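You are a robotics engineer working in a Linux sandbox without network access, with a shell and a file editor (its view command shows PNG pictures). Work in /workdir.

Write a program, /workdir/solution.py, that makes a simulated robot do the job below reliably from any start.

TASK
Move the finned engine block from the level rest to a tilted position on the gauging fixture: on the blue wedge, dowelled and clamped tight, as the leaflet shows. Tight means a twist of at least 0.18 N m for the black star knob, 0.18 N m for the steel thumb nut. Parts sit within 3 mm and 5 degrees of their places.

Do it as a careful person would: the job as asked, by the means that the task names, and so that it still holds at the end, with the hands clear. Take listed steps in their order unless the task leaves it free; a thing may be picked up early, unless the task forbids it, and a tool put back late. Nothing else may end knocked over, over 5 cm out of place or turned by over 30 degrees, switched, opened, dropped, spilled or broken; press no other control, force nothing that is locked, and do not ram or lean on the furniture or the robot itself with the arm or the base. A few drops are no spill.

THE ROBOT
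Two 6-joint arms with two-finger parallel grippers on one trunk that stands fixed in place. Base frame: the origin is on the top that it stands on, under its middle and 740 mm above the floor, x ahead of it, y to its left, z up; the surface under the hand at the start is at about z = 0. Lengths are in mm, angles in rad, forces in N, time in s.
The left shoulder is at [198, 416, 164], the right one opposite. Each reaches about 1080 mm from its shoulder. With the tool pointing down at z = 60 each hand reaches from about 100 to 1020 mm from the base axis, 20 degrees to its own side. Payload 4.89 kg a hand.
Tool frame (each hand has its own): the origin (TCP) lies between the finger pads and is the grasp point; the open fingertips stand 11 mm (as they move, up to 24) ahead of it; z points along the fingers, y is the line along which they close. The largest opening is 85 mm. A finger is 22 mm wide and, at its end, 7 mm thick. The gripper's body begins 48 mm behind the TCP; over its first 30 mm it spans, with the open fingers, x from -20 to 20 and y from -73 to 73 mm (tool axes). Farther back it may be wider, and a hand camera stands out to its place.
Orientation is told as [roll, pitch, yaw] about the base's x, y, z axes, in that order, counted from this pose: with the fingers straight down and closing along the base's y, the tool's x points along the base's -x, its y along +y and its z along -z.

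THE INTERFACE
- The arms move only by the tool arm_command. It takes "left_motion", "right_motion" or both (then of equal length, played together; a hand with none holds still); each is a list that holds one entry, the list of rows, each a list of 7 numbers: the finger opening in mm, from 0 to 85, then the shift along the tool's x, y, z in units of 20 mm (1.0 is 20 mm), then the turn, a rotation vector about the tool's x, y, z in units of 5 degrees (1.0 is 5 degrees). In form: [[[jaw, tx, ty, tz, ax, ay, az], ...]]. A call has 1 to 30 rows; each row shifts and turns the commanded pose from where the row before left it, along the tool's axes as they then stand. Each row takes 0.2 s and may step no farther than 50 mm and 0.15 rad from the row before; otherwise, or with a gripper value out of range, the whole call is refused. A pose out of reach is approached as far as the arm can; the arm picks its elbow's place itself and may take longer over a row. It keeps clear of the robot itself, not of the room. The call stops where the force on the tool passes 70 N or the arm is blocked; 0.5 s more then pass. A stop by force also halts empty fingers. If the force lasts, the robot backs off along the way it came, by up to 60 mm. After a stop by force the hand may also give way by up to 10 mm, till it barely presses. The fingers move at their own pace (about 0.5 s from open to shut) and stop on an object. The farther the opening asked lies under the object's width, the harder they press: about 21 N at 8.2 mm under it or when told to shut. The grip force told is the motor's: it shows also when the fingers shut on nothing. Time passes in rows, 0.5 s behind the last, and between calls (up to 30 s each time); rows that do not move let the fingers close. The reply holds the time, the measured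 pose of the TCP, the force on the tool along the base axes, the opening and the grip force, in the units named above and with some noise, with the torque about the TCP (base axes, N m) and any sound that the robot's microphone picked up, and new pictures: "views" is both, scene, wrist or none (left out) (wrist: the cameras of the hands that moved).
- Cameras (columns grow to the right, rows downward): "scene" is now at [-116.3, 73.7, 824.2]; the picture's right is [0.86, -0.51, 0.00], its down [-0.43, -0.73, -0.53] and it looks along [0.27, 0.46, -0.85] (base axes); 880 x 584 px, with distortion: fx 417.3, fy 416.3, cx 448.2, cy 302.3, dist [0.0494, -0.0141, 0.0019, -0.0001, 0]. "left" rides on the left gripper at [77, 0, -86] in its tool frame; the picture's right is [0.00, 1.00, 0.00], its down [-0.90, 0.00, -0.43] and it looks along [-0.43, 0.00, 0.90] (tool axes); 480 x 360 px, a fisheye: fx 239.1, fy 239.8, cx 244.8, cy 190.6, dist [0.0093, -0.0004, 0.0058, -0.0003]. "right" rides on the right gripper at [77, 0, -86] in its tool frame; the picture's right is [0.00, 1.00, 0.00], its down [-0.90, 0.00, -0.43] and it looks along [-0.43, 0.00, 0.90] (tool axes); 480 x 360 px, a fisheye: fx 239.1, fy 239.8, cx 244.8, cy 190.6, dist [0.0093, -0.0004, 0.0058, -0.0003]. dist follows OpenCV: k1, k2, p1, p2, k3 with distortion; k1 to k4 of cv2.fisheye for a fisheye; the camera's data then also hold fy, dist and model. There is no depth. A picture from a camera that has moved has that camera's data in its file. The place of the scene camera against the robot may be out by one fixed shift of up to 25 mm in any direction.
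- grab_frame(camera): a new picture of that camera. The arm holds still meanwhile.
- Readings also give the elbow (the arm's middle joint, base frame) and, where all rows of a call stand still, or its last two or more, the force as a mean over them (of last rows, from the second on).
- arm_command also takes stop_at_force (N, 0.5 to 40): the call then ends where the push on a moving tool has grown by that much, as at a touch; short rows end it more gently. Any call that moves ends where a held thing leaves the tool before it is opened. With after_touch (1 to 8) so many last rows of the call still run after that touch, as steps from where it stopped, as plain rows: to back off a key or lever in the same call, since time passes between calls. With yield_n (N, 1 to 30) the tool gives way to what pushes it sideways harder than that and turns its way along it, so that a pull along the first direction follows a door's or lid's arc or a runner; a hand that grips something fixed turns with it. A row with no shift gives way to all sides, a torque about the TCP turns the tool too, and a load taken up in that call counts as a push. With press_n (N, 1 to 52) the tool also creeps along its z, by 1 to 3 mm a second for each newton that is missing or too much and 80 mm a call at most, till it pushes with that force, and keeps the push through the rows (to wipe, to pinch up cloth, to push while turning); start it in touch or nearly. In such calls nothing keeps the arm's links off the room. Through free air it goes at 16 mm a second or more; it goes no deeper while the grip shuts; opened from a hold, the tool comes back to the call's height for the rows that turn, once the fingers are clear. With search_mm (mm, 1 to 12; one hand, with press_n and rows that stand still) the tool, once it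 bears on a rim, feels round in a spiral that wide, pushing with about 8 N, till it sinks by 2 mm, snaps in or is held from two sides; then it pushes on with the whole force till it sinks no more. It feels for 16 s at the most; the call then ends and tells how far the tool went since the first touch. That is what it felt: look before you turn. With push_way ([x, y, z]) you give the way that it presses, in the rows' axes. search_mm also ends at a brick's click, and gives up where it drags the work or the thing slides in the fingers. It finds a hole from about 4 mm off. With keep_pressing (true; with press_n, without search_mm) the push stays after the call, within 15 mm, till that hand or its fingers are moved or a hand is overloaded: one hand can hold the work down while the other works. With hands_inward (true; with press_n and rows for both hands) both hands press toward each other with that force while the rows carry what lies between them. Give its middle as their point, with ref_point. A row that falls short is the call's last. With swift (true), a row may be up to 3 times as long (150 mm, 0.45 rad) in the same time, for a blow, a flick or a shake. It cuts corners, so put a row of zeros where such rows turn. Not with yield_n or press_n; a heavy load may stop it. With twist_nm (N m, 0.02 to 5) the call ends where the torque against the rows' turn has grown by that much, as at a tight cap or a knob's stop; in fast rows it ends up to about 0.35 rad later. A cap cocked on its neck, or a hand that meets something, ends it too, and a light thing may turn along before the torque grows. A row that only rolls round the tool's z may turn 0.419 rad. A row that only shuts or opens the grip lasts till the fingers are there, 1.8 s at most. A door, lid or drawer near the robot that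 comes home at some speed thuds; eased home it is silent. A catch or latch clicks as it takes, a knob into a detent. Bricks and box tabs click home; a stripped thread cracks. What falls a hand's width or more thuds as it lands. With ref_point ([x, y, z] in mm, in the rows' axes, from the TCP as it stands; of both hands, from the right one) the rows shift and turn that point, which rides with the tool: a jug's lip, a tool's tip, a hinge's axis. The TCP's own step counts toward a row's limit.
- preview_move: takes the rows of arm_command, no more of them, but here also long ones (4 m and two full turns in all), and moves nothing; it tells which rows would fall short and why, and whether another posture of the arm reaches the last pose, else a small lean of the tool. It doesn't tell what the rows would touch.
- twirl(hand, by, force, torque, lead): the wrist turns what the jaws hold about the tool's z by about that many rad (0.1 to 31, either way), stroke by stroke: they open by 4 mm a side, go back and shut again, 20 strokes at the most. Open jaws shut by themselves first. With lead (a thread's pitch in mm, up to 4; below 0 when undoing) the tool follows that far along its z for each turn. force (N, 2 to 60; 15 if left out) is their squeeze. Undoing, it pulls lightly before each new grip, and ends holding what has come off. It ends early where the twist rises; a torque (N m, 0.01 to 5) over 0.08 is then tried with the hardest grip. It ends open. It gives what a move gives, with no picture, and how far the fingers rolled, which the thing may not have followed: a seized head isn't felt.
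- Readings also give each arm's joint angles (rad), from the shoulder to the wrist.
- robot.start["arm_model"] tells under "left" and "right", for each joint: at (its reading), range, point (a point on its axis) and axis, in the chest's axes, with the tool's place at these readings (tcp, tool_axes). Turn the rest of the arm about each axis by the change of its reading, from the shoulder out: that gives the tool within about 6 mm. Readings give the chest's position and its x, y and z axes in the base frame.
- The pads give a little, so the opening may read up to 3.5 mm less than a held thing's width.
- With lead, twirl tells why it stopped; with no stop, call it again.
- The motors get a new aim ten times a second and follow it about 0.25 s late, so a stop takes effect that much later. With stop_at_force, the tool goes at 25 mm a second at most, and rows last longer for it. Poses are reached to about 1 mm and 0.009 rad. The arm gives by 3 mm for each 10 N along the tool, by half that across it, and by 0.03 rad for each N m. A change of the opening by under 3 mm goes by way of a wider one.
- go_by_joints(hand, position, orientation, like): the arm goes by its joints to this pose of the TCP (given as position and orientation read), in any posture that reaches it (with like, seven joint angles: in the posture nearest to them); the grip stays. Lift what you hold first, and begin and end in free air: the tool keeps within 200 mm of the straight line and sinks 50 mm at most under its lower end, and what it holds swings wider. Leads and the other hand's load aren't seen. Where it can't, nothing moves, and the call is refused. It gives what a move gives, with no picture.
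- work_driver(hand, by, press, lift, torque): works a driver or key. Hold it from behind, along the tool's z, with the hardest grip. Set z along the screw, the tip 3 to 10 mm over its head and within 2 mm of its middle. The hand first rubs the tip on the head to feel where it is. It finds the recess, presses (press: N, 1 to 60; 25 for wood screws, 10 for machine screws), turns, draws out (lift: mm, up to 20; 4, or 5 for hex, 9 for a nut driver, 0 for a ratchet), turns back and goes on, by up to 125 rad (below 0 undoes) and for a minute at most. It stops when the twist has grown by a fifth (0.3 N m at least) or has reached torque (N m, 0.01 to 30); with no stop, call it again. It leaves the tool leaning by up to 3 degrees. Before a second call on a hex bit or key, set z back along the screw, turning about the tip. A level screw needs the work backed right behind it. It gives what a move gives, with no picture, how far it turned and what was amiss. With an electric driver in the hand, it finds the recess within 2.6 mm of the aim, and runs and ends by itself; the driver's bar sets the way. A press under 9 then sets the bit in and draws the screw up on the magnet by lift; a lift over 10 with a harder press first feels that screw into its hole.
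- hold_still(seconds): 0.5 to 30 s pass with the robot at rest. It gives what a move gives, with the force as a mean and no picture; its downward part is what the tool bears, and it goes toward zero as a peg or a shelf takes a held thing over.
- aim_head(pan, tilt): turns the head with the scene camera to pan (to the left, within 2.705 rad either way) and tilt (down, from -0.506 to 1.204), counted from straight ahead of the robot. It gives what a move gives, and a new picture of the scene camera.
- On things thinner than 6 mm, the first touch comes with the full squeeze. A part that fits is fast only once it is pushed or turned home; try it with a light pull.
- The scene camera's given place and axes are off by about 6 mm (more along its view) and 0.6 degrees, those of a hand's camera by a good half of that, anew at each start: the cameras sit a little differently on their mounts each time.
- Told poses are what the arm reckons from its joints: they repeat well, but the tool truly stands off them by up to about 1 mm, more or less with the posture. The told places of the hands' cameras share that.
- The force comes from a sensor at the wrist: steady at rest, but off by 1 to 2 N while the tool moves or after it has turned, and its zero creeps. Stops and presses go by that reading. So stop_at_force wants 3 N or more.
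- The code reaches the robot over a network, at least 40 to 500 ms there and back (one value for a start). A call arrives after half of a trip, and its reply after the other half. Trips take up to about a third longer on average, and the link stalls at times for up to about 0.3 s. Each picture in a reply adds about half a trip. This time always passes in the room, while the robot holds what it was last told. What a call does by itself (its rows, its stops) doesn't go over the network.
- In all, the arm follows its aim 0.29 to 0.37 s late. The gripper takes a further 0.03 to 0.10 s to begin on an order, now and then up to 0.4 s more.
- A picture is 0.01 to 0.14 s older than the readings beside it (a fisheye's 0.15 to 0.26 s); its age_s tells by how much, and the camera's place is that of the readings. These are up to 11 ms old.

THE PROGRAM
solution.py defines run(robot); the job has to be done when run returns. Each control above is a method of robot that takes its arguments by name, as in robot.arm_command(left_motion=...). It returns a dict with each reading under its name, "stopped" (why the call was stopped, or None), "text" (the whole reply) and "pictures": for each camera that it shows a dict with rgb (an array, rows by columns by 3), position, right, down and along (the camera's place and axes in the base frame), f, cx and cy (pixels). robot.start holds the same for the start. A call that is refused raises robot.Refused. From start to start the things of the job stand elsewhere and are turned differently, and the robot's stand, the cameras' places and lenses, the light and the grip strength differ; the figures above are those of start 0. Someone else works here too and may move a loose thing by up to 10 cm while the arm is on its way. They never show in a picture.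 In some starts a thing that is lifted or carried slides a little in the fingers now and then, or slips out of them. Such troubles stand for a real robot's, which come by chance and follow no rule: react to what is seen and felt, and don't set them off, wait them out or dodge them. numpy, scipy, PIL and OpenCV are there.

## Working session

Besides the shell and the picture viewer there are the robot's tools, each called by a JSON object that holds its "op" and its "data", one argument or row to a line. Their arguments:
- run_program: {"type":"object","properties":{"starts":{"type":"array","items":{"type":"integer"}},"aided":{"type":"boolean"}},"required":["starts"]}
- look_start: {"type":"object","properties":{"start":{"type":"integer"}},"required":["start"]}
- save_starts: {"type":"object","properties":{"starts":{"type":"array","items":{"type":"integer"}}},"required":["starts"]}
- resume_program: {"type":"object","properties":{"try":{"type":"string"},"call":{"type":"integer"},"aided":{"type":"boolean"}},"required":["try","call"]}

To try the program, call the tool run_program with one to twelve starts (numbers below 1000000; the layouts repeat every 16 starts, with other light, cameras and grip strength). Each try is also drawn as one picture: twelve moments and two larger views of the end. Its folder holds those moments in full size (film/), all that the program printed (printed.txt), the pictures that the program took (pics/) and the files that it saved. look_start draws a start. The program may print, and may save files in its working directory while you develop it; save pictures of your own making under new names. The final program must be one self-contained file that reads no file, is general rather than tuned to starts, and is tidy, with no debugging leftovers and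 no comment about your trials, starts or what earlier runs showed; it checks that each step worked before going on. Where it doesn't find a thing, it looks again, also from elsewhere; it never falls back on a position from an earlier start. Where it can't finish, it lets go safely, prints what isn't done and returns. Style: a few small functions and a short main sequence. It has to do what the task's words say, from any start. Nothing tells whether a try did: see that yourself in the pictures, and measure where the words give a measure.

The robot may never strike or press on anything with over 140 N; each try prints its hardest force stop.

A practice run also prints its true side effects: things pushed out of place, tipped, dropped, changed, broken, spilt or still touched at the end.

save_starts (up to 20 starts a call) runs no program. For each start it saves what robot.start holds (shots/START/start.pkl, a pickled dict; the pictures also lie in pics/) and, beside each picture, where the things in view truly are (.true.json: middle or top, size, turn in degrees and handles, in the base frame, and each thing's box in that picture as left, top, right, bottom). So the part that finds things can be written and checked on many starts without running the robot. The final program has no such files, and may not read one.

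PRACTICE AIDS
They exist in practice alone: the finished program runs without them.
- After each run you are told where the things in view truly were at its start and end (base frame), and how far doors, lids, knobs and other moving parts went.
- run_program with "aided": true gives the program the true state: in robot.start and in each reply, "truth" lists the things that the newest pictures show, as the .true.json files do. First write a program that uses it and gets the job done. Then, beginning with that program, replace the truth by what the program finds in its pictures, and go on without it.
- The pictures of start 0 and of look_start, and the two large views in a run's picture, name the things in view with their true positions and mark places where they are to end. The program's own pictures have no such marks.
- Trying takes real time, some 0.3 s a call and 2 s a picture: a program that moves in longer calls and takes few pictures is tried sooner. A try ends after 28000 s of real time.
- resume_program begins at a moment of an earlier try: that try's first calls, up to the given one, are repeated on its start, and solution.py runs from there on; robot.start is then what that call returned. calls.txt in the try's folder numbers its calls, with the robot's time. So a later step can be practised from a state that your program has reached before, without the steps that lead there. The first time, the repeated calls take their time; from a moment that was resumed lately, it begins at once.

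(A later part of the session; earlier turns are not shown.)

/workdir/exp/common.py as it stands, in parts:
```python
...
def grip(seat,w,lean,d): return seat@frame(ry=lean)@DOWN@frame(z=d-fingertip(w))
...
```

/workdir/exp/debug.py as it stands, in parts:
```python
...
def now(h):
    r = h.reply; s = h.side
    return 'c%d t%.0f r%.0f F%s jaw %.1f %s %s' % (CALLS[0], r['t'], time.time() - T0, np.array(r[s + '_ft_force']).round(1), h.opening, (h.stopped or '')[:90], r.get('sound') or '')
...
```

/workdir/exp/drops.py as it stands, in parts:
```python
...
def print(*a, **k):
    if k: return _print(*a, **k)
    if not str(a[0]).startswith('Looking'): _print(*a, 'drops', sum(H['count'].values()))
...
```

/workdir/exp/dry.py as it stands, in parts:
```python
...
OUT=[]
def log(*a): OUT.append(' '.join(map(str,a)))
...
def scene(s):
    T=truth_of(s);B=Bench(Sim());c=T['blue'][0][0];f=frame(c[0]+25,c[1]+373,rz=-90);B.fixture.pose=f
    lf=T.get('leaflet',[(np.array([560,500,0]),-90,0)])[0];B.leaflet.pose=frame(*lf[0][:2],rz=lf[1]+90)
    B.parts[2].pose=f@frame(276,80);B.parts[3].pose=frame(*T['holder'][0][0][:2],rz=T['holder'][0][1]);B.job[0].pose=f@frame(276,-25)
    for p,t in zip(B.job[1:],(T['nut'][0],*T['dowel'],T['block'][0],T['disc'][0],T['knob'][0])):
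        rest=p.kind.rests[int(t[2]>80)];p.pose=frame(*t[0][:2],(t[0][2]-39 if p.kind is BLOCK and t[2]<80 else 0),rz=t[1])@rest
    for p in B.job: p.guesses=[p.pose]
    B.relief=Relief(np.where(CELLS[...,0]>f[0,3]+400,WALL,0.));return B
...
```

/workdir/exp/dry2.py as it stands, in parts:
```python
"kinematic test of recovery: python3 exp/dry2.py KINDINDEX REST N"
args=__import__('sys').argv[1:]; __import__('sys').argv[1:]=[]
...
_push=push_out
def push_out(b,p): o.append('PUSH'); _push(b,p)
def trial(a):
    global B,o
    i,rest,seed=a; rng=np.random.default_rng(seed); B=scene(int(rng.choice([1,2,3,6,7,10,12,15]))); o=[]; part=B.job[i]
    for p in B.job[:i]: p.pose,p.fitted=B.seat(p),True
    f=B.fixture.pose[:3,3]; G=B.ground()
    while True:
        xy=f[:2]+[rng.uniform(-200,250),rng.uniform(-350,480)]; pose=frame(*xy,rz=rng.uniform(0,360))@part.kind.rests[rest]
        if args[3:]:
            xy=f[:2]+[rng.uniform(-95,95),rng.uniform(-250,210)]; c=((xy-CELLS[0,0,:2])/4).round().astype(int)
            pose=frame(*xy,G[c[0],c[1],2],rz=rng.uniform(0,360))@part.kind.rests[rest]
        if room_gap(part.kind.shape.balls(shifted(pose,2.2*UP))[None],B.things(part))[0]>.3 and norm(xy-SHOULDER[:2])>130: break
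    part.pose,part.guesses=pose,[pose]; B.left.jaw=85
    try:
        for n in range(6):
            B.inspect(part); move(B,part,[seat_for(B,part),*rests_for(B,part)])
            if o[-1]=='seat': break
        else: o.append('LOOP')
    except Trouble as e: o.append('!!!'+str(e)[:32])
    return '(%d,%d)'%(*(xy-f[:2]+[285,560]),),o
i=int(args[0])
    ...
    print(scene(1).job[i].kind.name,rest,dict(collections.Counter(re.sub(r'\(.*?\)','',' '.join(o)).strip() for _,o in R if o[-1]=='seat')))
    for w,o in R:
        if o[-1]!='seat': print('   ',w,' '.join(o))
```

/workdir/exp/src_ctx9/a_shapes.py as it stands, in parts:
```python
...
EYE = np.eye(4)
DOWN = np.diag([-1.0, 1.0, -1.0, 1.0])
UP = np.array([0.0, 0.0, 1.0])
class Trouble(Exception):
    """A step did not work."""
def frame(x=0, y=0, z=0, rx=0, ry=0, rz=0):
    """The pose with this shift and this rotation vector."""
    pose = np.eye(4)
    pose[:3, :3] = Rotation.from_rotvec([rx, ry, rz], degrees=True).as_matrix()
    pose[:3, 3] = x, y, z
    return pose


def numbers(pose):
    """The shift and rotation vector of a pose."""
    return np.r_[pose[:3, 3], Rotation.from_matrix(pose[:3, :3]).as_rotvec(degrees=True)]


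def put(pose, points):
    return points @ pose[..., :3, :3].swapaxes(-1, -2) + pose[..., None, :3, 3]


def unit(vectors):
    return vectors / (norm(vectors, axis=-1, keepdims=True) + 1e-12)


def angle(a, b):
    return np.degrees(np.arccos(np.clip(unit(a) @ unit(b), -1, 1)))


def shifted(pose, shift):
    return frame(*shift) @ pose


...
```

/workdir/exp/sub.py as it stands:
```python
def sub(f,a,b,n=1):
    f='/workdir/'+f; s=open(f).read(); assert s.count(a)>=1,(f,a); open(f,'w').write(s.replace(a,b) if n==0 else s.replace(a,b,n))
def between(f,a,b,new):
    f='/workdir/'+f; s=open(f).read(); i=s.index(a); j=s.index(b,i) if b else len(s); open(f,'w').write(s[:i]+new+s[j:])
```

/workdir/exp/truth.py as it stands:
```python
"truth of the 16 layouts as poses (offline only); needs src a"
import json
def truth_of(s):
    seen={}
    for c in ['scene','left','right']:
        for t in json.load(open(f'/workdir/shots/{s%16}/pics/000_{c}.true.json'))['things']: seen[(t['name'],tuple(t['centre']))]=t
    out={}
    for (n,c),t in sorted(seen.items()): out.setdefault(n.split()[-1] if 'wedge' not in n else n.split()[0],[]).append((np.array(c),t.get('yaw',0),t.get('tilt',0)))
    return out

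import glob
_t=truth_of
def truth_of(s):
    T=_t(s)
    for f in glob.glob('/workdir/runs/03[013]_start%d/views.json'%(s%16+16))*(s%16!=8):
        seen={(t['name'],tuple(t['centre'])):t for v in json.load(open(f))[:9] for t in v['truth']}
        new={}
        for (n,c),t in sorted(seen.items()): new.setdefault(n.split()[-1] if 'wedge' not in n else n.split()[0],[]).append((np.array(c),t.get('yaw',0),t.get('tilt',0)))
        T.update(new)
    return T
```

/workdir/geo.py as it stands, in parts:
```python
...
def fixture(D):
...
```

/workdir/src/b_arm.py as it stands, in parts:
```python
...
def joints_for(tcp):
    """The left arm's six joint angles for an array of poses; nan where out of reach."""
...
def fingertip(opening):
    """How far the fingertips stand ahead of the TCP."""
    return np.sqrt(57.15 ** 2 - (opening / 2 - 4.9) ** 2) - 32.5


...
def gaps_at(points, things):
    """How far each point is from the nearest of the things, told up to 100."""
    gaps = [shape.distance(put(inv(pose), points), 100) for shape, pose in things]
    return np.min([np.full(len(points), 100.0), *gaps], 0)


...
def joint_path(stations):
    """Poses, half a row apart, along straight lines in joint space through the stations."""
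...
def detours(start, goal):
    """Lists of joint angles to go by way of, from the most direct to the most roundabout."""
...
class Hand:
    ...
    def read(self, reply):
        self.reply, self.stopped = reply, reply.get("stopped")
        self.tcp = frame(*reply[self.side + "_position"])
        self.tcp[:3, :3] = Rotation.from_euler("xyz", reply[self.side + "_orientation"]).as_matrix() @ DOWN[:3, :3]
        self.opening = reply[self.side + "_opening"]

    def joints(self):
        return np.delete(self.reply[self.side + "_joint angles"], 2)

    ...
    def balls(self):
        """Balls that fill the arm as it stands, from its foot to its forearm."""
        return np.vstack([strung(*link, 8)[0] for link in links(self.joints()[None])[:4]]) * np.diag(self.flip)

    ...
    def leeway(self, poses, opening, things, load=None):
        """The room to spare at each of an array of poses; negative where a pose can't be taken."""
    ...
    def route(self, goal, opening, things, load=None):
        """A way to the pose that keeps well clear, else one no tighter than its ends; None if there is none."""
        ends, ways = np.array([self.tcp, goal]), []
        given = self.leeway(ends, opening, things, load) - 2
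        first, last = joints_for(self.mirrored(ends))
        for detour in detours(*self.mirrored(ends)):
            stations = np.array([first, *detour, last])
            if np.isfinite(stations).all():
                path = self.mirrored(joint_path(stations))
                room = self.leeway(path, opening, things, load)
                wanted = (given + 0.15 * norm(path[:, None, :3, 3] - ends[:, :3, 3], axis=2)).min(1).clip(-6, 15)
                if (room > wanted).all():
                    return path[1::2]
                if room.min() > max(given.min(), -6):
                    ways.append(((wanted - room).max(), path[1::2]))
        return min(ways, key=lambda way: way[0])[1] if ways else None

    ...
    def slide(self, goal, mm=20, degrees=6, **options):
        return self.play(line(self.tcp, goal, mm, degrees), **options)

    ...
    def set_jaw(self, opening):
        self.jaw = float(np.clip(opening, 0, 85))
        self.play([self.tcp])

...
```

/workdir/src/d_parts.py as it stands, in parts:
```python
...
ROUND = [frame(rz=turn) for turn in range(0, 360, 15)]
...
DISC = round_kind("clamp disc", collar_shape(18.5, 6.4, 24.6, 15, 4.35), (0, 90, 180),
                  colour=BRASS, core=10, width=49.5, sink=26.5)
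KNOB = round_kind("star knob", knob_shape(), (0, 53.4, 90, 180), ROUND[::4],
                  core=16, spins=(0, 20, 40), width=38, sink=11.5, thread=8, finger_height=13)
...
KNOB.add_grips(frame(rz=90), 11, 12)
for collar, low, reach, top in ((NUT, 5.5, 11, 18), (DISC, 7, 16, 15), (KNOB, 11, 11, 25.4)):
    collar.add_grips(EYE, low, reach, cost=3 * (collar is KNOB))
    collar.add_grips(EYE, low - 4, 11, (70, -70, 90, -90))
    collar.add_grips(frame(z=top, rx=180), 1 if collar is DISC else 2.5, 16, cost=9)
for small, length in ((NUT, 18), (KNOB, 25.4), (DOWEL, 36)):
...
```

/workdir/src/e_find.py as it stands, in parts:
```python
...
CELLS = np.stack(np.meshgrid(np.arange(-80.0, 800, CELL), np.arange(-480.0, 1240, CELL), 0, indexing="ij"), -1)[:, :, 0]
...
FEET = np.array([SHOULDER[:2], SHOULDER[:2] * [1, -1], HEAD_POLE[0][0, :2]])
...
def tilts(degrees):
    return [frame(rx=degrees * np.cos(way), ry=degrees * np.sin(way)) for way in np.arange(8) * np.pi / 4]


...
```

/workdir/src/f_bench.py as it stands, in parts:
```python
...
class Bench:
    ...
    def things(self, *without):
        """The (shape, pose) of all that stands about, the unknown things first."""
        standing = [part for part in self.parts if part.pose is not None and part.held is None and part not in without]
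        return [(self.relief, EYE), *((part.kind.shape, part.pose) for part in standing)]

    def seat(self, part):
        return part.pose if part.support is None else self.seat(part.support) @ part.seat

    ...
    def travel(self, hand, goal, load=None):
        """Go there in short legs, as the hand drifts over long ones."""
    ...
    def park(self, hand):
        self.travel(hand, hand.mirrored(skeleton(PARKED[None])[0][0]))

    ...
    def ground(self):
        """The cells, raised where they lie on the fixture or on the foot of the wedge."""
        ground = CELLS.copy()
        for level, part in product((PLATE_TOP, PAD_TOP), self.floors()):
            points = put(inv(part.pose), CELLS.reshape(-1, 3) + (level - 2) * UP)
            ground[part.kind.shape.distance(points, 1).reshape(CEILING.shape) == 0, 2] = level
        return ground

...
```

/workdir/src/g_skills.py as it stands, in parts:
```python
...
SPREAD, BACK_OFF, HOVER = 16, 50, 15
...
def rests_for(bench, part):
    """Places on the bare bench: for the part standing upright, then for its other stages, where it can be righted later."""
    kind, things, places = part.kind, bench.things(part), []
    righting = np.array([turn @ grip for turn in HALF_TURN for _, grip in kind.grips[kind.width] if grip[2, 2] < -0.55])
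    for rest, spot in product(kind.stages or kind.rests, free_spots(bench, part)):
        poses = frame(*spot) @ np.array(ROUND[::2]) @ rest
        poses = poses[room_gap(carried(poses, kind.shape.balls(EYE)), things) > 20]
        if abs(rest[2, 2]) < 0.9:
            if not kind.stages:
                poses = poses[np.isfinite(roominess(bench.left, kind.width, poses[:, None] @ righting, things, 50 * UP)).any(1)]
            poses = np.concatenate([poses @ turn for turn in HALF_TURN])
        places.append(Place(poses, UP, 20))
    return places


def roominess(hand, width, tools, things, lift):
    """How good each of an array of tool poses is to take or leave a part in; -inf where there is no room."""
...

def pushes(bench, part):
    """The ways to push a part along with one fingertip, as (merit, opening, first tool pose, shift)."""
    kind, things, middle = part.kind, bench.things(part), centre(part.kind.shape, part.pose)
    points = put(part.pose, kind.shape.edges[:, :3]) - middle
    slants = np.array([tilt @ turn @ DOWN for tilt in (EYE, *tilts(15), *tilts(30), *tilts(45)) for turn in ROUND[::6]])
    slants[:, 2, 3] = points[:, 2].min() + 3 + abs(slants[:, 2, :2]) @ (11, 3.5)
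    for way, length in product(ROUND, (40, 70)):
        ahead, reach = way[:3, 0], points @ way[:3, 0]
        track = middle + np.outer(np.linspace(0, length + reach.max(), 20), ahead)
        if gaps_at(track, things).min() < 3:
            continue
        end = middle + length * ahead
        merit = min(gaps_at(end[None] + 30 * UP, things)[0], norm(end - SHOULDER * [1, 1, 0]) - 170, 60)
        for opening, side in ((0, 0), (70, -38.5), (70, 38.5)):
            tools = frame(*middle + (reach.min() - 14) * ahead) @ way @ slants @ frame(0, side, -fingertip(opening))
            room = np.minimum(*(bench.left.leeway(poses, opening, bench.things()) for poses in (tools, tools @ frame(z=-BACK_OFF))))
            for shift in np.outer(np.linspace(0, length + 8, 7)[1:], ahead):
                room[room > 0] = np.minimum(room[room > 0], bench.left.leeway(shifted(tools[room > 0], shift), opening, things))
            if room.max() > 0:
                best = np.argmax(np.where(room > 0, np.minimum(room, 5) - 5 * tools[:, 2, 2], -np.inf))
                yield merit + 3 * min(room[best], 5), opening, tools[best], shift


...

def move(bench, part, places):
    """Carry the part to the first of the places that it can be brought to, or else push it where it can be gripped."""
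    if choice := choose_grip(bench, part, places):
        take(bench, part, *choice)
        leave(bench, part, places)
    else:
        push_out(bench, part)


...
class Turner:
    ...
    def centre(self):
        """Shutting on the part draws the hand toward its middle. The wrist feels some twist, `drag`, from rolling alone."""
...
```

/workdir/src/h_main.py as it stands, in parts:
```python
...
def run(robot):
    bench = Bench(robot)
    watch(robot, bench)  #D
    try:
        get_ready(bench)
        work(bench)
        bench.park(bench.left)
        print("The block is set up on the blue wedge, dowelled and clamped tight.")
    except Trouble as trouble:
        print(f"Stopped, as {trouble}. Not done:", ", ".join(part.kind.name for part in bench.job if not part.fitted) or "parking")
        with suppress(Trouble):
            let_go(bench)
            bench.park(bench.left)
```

```bash
cd /workdir && kill -- -$(cat /tmp/bash_jobs.1000/cef08845b064/pid) 2>/dev/null; python3 - <<'E'
exec(open('/workdir/exp/sub.py').read())
sub('src/g_skills.py',"if grip[2, 2] < -0.55])","if grip[2, 2] < -0.3])")
sub('exp/dry2.py',"def push_out(b,p): o.append('PUSH'); _push(b,p)","def push_out(b,p): _push(b,p); o.append('PUSH(%d,%d)'%(*(centre(p.kind.shape,p.pose)[:2]-b.fixture.pose[:2,3]+[285,560]),))")
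sub('exp/dry2.py',"    return '(%d,%d)'%(*(xy-f[:2]+[285,560]),),o","    return '(%d,%d)f%d,%d'%(*(xy-f[:2]+[285,560]),*f[:2]),o")
sub('exp/dry2.py',"    for w,o in R:\n        if o[-1]!='seat': print('   ',w,' '.join(o))","    for w,o in [r for r in R if r[1][-1]!='seat'][:7]: print('   ',w,' '.join(o[:3]+o[3:][-1:]))")
E
export OMP_NUM_THREADS=1; time (timeout 280 python3 -u exp/dry2.py 1 3 12; timeout 280 python3 -u exp/dry2.py 3 1 40 near) 2>&1 | cut -c1-220
```

```text
thumb nut 3 {}
    (206,244)f285,560 r180(200,840) r180(200,840) r180(200,840) LOOP
    (512,329)f235,560 r180(400,920) r180(400,920) r180(400,920) LOOP
    (219,885)f285,560 r180(200,840) r180(200,840) r180(200,840) LOOP
    (191,875)f285,560 r180(200,840) r180(200,840) r180(200,840) LOOP
    (315,1020)f285,560 r180(480,800) r180(480,800) r180(480,800) LOOP
    (105,250)f285,560 r180(480,800) r180(480,800) r180(480,800) LOOP
    (233,774)f235,560 r180(400,920) r180(400,920) r180(400,920) LOOP
dowel 1 {'r90 r0 seat': 8, 'r0 seat': 23, 'PUSH r0 seat': 1, 'PUSH r90 r0 seat': 2}
    (200,486)f285,560 !!!there is no room to take the dow
    (247,438)f285,160 !!!there is no room to leave the do
    (235,428)f285,560 PUSH(235,468) !!!there is no room to take the dow
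    (230,487)f285,560 !!!there is no room to take the dow
    (199,461)f285,560 PUSH(199,501) !!!the hand finds no place to look 
    (227,532)f235,560 !!!there is no room to take the dow
real	2m50.955s
user	5m20.229s
sys	0m1.620s
```

```bash
cd /workdir && cat > /tmp/t7.py <<'E'
import sys; sys.argv[1:]=['1','3','0']
exec(open('/workdir/exp/dry2.py').read().split("i=int(args[0])")[0])
B=scene(1); o=[]
for idx in (1,6):
  part=B.job[idx]; k=part.kind
  for p in B.job[:idx]: p.pose,p.fitted=B.seat(p),True
  print(k.name,[len(p.poses) for p in rests_for(B,part)])
  for w,L in k.grips.items():
    for c,g in L:
        out=[]
        for rest in k.rests:
            P=np.array([frame(400,800)@y@rest@t for y in ROUND[::2] for t in (k.turns if rest[2,2]**2<.8 else [EYE])])
            out.append(int(np.isfinite(roominess(B.left,w,(P@g)[:,None],B.things()[:1],50*UP)).sum()))
        print(' w%d cost %.0f lean %.0f%s'%(w,c,angle(g[:3,2],-UP),'+-'[int(g[2,0]<0)]),out,end=';')
  print()
E
export OMP_NUM_THREADS=1; python3 -u /tmp/t7.py
```

```text
thumb nut [12, 12, 12, 12, 24, 24, 24, 24, 16, 20, 24, 18, 12, 12, 12, 12]
 w29 cost 0 lean 0+ [11, 19, 0, 0]; w29 cost 0 lean 10+ [11, 39, 0, 0]; w29 cost 1 lean 10- [11, 34, 0, 0]; w29 cost 1 lean 20+ [11, 39, 0, 0]; w29 cost 2 lean 20- [11, 34, 0, 0]; w29 cost 3 lean 30+ [11, 56, 0, 0]; w29 cost 4 lean 30- [11, 57, 6, 0]; w29 cost 5 lean 40+ [11, 56, 9, 0]; w29 cost 6 lean 40- [11, 56, 10, 0]; w29 cost 8 lean 50+ [10, 56, 11, 0]; w29 cost 9 lean 50- [9, 55, 11, 0]; w29 cost 15 lean 70+ [0, 34, 11, 0]; w29 cost 16 lean 70- [0, 33, 11, 0]; w29 cost 25 lean 90+ [0, 0, 11, 0]; w29 cost 26 lean 90- [0, 0, 11, 0]; w29 cost 9 lean 180+ [0, 0, 0, 11]; w29 cost 9 lean 170- [0, 0, 0, 11]; w29 cost 10 lean 170+ [0, 0, 0, 11]; w29 cost 10 lean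 160- [0, 0, 0, 11]; w29 cost 11 lean 160+ [0, 0, 0, 11]; w29 cost 12 lean 150- [0, 0, 0, 11]; w29 cost 13 lean 150+ [0, 0, 0, 11]; w29 cost 14 lean 140- [0, 0, 0, 11]; w29 cost 15 lean 140+ [0, 0, 0, 11]; w29 cost 17 lean 130- [0, 0, 0, 10]; w29 cost 18 lean 130+ [0, 0, 0, 9]; w18 cost -2 lean 90- [0, 0, 83, 0]; w18 cost -0 lean 90- [0, 0, 83, 0]; w18 cost -0 lean 90- [0, 0, 66, 0]; w18 cost 1 lean 90- [0, 0, 77, 0]; w18 cost -0 lean 90- [0, 0, 72, 0]; w18 cost 1 lean 90- [0, 0, 83, 0];
star knob [12, 12, 12, 12, 24, 24, 24, 24, 16, 24, 20, 16, 12, 12, 12, 12]
 w38 cost 0 lean 0+ [11, 0, 0, 0]; w38 cost 0 lean 10+ [11, 0, 0, 0]; w38 cost 1 lean 10- [11, 0, 0, 0]; w38 cost 1 lean 20+ [11, 0, 0, 0]; w38 cost 2 lean 20- [11, 0, 0, 0]; w38 cost 3 lean 30+ [11, 23, 0, 0]; w38 cost 4 lean 30- [11, 23, 0, 0]; w38 cost 5 lean 40+ [11, 22, 0, 0]; w38 cost 6 lean 40- [11, 23, 0, 0]; w38 cost 8 lean 50+ [10, 22, 0, 0]; w38 cost 9 lean 50- [9, 22, 0, 0]; w38 cost 3 lean 0+ [11, 9, 0, 0]; w38 cost 3 lean 10+ [11, 17, 0, 0]; w38 cost 4 lean 10- [11, 11, 0, 0]; w38 cost 4 lean 20+ [11, 11, 0, 0]; w38 cost 5 lean 20- [11, 11, 6, 0]; w38 cost 6 lean 30+ [11, 11, 0, 0]; w38 cost 7 lean 30- [11, 11, 6, 0]; w38 cost 8 lean 40+ [11, 11, 8, 0]; w38 cost 9 lean 40- [11, 11, 9, 0]; w38 cost 11 lean 50+ [10, 11, 11, 0]; w38 cost 12 lean 50- [9, 11, 11, 0]; w38 cost 15 lean 70+ [6, 11, 11, 0]; w38 cost 16 lean 70- [0, 11, 11, 0]; w38 cost 25 lean 90+ [0, 11, 11, 0]; w38 cost 26 lean 90- [0, 11, 11, 0]; w38 cost 9 lean 180+ [0, 0, 0, 11]; w38 cost 9 lean 170- [0, 0, 0, 11]; w38 cost 10 lean 170+ [0, 0, 0, 11]; w38 cost 10 lean 160- [0, 0, 0, 11]; w38 cost 11 lean 160+ [0, 0, 0, 11]; w38 cost 12 lean 150- [0, 0, 0, 11]; w38 cost 13 lean 150+ [0, 0, 6, 11]; w38 cost 14 lean 140- [0, 0, 9, 11]; w38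 cost 15 lean 140+ [0, 0, 10, 11]; w38 cost 17 lean 130- [0, 0, 11, 10]; w38 cost 18 lean 130+ [0, 0, 11, 9]; w25 cost -2 lean 90- [0, 0, 17, 0]; w25 cost -0 lean 90- [0, 0, 17, 0]; w25 cost -0 lean 90- [0, 0, 17, 0]; w25 cost 1 lean 90- [0, 0, 17, 0]; w25 cost -0 lean 90- [0, 0, 17, 0]; w25 cost 1 lean 90- [0, 0, 17, 0];
```

```bash
cd /workdir && python3 - <<'E'
exec(open('/workdir/exp/sub.py').read())
sub('src/d_parts.py',"(KNOB, 11, 11, 25.4)","(KNOB, 11, 12, 25.4)")
sub('src/d_parts.py',"1 if collar is DISC else 2.5, 16, cost=9)","1, reach, cost=9)")
between('src/g_skills.py','def pushes(bench, part):','def move(','''def pushes(bench, hand, part):
    """The ways to push a part along with one fingertip, as (merit, opening, first tool pose, shift)."""
    kind, things, middle = part.kind, bench.things(part), centre(part.kind.shape, part.pose)
    points = put(part.pose, kind.shape.edges[:, :3]) - middle
    slants = np.array([tilt @ turn @ DOWN for tilt in (EYE, *tilts(15), *tilts(30), *tilts(45)) for turn in ROUND[::6]])
    slants[:, 2, 3] = points[:, 2].min() + 3 + abs(slants[:, 2, :2]) @ (11, 3.5)
    for way, length in product(ROUND, (40, 70, 110)):
        ahead, reach = way[:3, 0], points @ way[:3, 0]
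        track = middle + np.outer(np.linspace(0, length + reach.max(), 30), ahead)
        end = middle + length * ahead
        merit = min(gaps_at(end[None] + 30 * UP, things)[0], (norm(end[:2] - FEET[0]) - 170) / 2, 50) - length / 20
        if gaps_at(track, things).min() < 3 or end[0] < 60:
            continue
        for opening, side in ((0, 0), (70, -38.5), (70, 38.5)):
            tools = frame(*middle + (reach.min() - 14) * ahead) @ way @ slants @ frame(0, side, -fingertip(opening))
            room = np.minimum(*(hand.leeway(poses, opening, bench.things()) for poses in (tools, tools @ frame(z=-BACK_OFF))))
            for shift in np.outer(np.linspace(0, length + 8, length // 12 + 1)[1:], ahead):
                room[room > 0] = np.minimum(room[room > 0], hand.leeway(shifted(tools[room > 0], shift), opening, things))
            if room.max() > 0:
                best = np.argmax(np.where(room > 0, np.minimum(room, 5) - 5 * tools[:, 2, 2], -np.inf))
                yield merit + 3 * min(room[best], 5), opening, tools[best], shift


def push_out(bench, part):
    """Push a part that can't be gripped where it lies toward more room, with the hand that does it best."""
    bench.park(bench.left)
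    choices = [(*choice, hand) for hand in (bench.left, bench.right) for choice in pushes(bench, hand, part)]
    for merit, opening, tool, shift, hand in sorted(choices, key=lambda choice: -choice[0])[:12]:
        if hand.route(tool @ frame(z=-BACK_OFF), opening, bench.things()) is not None:
            break
    else:
        raise Trouble(f"there is no room to take the {part.kind.name}")
    log("push", hand.side, part.kind.name, len(choices), "%.0f" % merit, opening, numbers(tool @ DOWN), shift)  #D
    hand.set_jaw(opening)
    bench.travel(hand, tool @ frame(z=-BACK_OFF))
    if not hand.slide(tool, stop_at_force=8):
        raise Trouble(f"the hand met something on its way to the {part.kind.name}")
    hand.slide(shifted(tool, shift), 3, stop_at_force=12)
    log("  pushed", (hand.tcp - tool)[:3, 3], now(hand))  #D
    part.pose = shifted(part.pose, (hand.tcp - tool)[:3, 3] - 8 * unit(shift))
    part.guesses = [part.pose]
    hand.slide(shifted(hand.tcp @ frame(z=-BACK_OFF), -5 * unit(shift)), stop_at_force=15)
    bench.park(bench.right)


''')
sub('exp/dry2.py',"o.append('PUSH(%d,%d)'%(*","o.append('PUSH%s(%d,%d)'%([l for l in OUT if l.startswith('push')][-1][5],*")
E
export OMP_NUM_THREADS=1; time (timeout 100 python3 -u exp/dry2.py 1 3 8; timeout 450 python3 -u exp/dry2.py 3 1 40 near) 2>&1 | cut -c1-220
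```

```text
thumb nut 3 {'r90 r49 seat': 3, 'r180 r90 r0 seat': 1, 'r90 r0 seat': 4}
dowel 1 {'r90 r0 seat': 8, 'r0 seat': 23, 'PUSHr seat': 1, 'PUSHr r0 seat': 1, 'PUSHl r90 r0 seat': 1, 'PUSHl r0 seat': 1}
    (200,486)f285,560 !!!there is no room to take the dow
    (247,438)f285,160 !!!there is no room to leave the do
    (230,487)f285,560 !!!there is no room to take the dow
    (199,461)f285,560 PUSHr(209,500) !!!the left hand finds no free way
    (227,532)f235,560 !!!there is no room to take the dow
real	2m49.348s
user	5m6.208s
sys	0m1.766s
```

```bash
cd /workdir && cat > /tmp/t8.py <<'E'
import sys; sys.argv[1:]=['1','3','0']
exec(open('/workdir/exp/dry2.py').read().split("i=int(args[0])")[0])
B=scene(1); o=[]; part=B.job[3]
for p in B.job[:3]: p.pose,p.fitted=B.seat(p),True
for p in B.job[3:]: p.pose=None
slants = np.array([tilt @ turn @ DOWN for tilt in (EYE, *tilts(15), *tilts(30), *tilts(45)) for turn in ROUND[::3]])
slants[:, 2, 3] = 3 + abs(slants[:, 2, :2]) @ (11, 3.5)
G=B.ground(); th=B.things()
for hand in (B.left,B.right):
  print(hand.side)
  for y in range(380,580,25):
    row=[]
    for x in range(160,256,12):
        c=((np.array([x,y])-CELLS[0,0,:2])/4).round().astype(int)
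        row.append('/'.join('%2d'%(hand.leeway(frame(x,y,G[c[0],c[1],2])@slants@frame(0,side,-fingertip(op)),op,th)>0).sum() for op,side in ((0,0),(70,38.5))))
    print(y,' '.join(row))
E
export OMP_NUM_THREADS=1; python3 -u /tmp/t8.py
```

```text
left
380  7/ 1  9/ 3 14/ 4 19/ 5  5/ 5  0/ 0 34/17 40/21
405  3/ 0  7/ 2  9/ 4  9/ 4  5/ 4  0/ 0 22/ 8 13/ 9
430  0/ 0  1/ 0  3/ 2  3/ 2  0/ 3  0/ 0  5/ 3  3/ 3
455  0/ 0  0/ 1  2/ 2  1/ 1  1/ 0  0/ 0  2/ 2  0/ 0
480  3/ 2  4/ 1  4/ 3  5/ 1  7/ 0  0/ 0  2/ 0  0/ 0
505 10/ 5 12/ 5 13/ 5 11/ 2 11/ 1  0/ 0  4/ 0  0/ 1
530 26/ 9 22/ 9 19/ 7 17/ 5 19/ 3  0/ 0 13/ 6  0/ 9
555 32/18 28/18 35/13 33/15 32/16  0/ 1 42/18 31/16
right
380 12/ 4 15/ 8 27/11 37/19 41/20  0/ 1 82/47 84/52
405  5/ 0  8/ 2 17/ 4 29/ 7 25/11  0/ 0 58/30 53/34
430  1/ 0  1/ 0  2/ 2 13/ 3 10/ 8  0/ 0 35/13 33/15
455  0/ 0  1/ 0  2/ 1  5/ 1  8/ 2  0/ 0 17/ 4  2/ 3
480  0/ 0  1/ 0  3/ 1  1/ 1  3/ 0  0/ 0  8/ 0  0/ 1
505  0/ 0  0/ 0  1/ 1  1/ 0  0/ 0  0/ 0  1/ 0  0/ 0
530  1/ 0  1/ 0  0/ 1  0/ 0  1/ 0  0/ 0  2/ 1  0/ 0
555  3/ 0  3/ 0  2/ 2  0/ 3  3/ 1  0/ 0  1/ 3  0/ 1
```

```bash
cd /workdir && cat > /tmp/t6.py <<'E'
import sys; sys.argv[1:]=['3','1','0']+sys.argv[1:]
exec(open('/workdir/exp/dry2.py').read().split("i=int(args[0])")[0])
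def first(i,rest,want):
    global work
    for s in range(40):
        rng=np.random.default_rng(s); lay=int(rng.choice([1,2,3,6,7,10,12,15]))
        if lay in want: yield (i,rest,s)
for a in (first(3,1,[15]) if args[3:] else [(4,2,5)]):
    OUT.clear(); w,o=trial(a)
    if o[-1].startswith('!!!there is no room to leave'):
        part=B.job[a[0]]; h=B.left; load=part.kind.shape.balls(part.held); th=B.things()
        print(a,w,o,[l[:70] for l in OUT if l.startswith('grip')],numbers(h.tcp@DOWN),h.joints())
        place,=[p for p in rests_for(B,part)][:1]; tools=place.poses@inv(part.held); sc=roominess(h,h.opening,tools,th,35*UP); print(sc)
        goal=shifted(tools[sc.argmax()],35*UP); ends=np.array([h.tcp,goal]); print('given',h.leeway(ends,h.opening,th,load),joints_for(ends))
        first_,last=joints_for(ends)
        for d in detours(*ends):
            st=np.array([first_,*d,last])
            if np.isfinite(st).all(): r=h.leeway(joint_path(st),h.opening,th,load); print('%.0f@%d/%d'%(r.min(),r.argmin(),len(r)),end=' ')
            else: print('nan',end=' ')
        print()
E
export OMP_NUM_THREADS=1; python3 -u /tmp/t6.py 2>&1 | cut -c1-400;  python3 -u /tmp/t6.py near 2>&1 | cut -c1-400
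```

```text
(4, 2, 5) (105,250)f285,560 ['!!!there is no room to leave the en'] ['grip engine block rest0 w56 take -0.1 leave 11.2 lean 60 2'] [129.1  250.35  88.95   0.12  48.    -0.28] [ 0.14 -0.23  2.5   1.44  1.47  0.09]
[ -inf  -inf  -inf  -inf  -inf  -inf  -inf  -inf  -inf 11.12 11.2   8.94]
given [-24.09  21.  ] [[ 0.14 -0.23  2.5   1.44  1.47  0.09]
 [-1.28  0.61  1.55  1.29  0.89 -2.65]]
-18@0/56 -24@0/60 -19@47/68 -24@0/72 -37@3/62 -13@0/68 -37@3/74 -52@5/68 -16@0/74 -52@5/80 -48@7/76 -19@0/82 -48@7/88 -33@7/86 -19@0/90 -33@7/98 -24@0/98 -37@3/96 -52@5/94 -48@7/94 -33@7/96 
(3, 1, 7) (247,438)f285,160 ['!!!there is no room to leave the do'] ['grip dowel rest90 w36 take 3.1 leave 12.0 lean 90 1'] [ 231.42   37.58   87.95   89.24    1.37 -154.57] [ 1.32  0.42  2.46  3.24  2.58 -1.99]
[-inf -inf -inf -inf -inf -inf -inf -inf -inf -inf -inf -inf]
given [ 15.06 -99.  ] [[ 1.32  0.42  2.46  3.24  2.58 -1.99]
 [ 1.55  1.23  1.46  4.26  3.12 -1.57]]
-99@11/28 -99@12/30 -99@12/30 -99@14/34 -99@15/38 -99@14/36 -99@16/40 -99@17/42 -99@16/40 -99@18/44 -99@21/50 -99@20/48 -99@22/52 -99@26/58 -99@26/58 -99@28/62 -113@99/160 -113@98/158 -113@95/154 -113@94/152 -113@94/150 
```

```bash
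cd /workdir && python3 - <<'E'
exec(open('/workdir/exp/sub.py').read())
sub('src/b_arm.py',"given = self.leeway(ends, opening, things, load) - 2","given = np.maximum(self.leeway(ends, opening, things, load) - 2, (-30, -6))")
sub('src/b_arm.py',".min(1).clip(-6, 15)",".min(1).clip(max=15)")
sub('src/b_arm.py',"if room.min() > max(given.min(), -6):","if (room > wanted.clip(max=max(given.min(), -6))).all():")
sub('src/g_skills.py',"    bench.park(bench.left)\n    choices = [(*choice","    with suppress(Trouble):\n        bench.park(bench.left)\n    choices = [(*choice")
E
export OMP_NUM_THREADS=1; time (timeout 100 python3 -u exp/dry2.py 4 2 8; timeout 400 python3 -u exp/dry2.py 6 0,1,2,3 14; timeout 100 python3 -u exp/dry2.py 1 1,2 14) 2>&1 | cut -c1-220
```

```text
engine block 2 {'r0 seat': 8}
star knob 0 {'seat': 14}
star knob 1 {'seat': 12, 'r0 seat': 2}
star knob 2 {'r0 seat': 5, 'PUSHl r53 seat': 1, 'seat': 7, 'r90 r53 seat': 1}
star knob 3 {'r90 r53 seat': 4, 'r90 r0 seat': 9, 'PUSHl r90 r0 seat': 1}
thumb nut 1 {'seat': 12, 'r0 seat': 1, 'r49 seat': 1}
thumb nut 2 {'r0 seat': 7, 'PUSHr r49 seat': 1, 'seat': 4, 'r90 r0 seat': 2}
real	3m23.962s
user	6m8.185s
sys	0m3.026s
```

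```bash
cd /workdir && export OMP_NUM_THREADS=1; (python3 -u exp/dry.py 0 1 2 3 4 5 6 7 > /tmp/d1.txt 2>&1 &  python3 -u exp/dry.py 8 9 10 11 12 13 14 15 > /tmp/d2.txt 2>&1; wait); cat /tmp/d1.txt /tmp/d2.txt | sed -E 's# [-0-9.]+/[-0-9.]+/[0-9]+##g' | cut -c1-200
```

```text
0 16s robot 427s disc>R(480,760) wedge nut [r o6 f105 s150] dowel dowel block disc knob [l o0 f160 s170]
1 19s robot 465s knob>R(520,240) wedge nut [r o6 f105 s150] dowel dowel block>R(200,840) block disc knob [l o0 f160 s170]
2 17s robot 438s disc>R(480,880) wedge nut [r o6 f105 s150] dowel dowel block disc knob [l o0 f160 s170]
3 17s robot 438s knob>R(480,760) wedge nut [r o6 f105 s150] dowel dowel block disc knob [l o0 f160 s170]
4 20s robot 497s block>R(200,920) disc>R(480,880) knob>R(360,1000) wedge nut [r o6 f105 s150] dowel dowel block disc knob [l o0 f160 s170]
5 18s robot 467s block>R(440,800) disc>R(520,200) wedge nut [r o6 f105 s150] dowel dowel block disc knob [l o0 f160 s170]
6 20s robot 524s dowel>R(400,920) disc>R(440,200) knob>R(400,440) wedge nut [r o6 f105 s80] dowel dowel block>R(440,840) block disc knob [r o0 f115 s170]
7 20s robot 468s block>R(200,840) knob>R(520,840) wedge nut [r o6 f105 s150] dowel dowel block disc knob [l o0 f160 s170]
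8 20s robot 477s block>R(200,880) knob>R(520,280) wedge nut [r o6 f105 s150] dowel dowel block disc knob [l o0 f160 s170]
9 18s robot 460s block>R(520,840) disc>R(280,1000) wedge nut [r o6 f105 s150] dowel dowel block disc knob [l o0 f160 s170]
10 18s robot 465s knob>R(480,800) wedge nut [r o6 f105 s150] dowel dowel>R(240,240) dowel block disc knob [l o0 f160 s170]
11 19s robot 470s block>R(480,840) disc>R(520,160) wedge nut [r o6 f105 s150] dowel dowel block disc knob [l o0 f160 s170]
12 17s robot 441s wedge nut [r o6 f105 s150] dowel dowel block>R(200,840) block disc knob [l o0 f160 s170]
13 19s robot 443s block>R(560,840) wedge nut [r o6 f105 s150] dowel dowel block disc knob [l o0 f160 s170]
14 17s robot 435s block>R(480,840) wedge nut [r o6 f105 s150] dowel dowel block disc knob [l o0 f160 s170]
15 22s robot 402s wedge nut [l o6 f150 s105] dowel dowel block disc knob [l o0 f235 s170]
```

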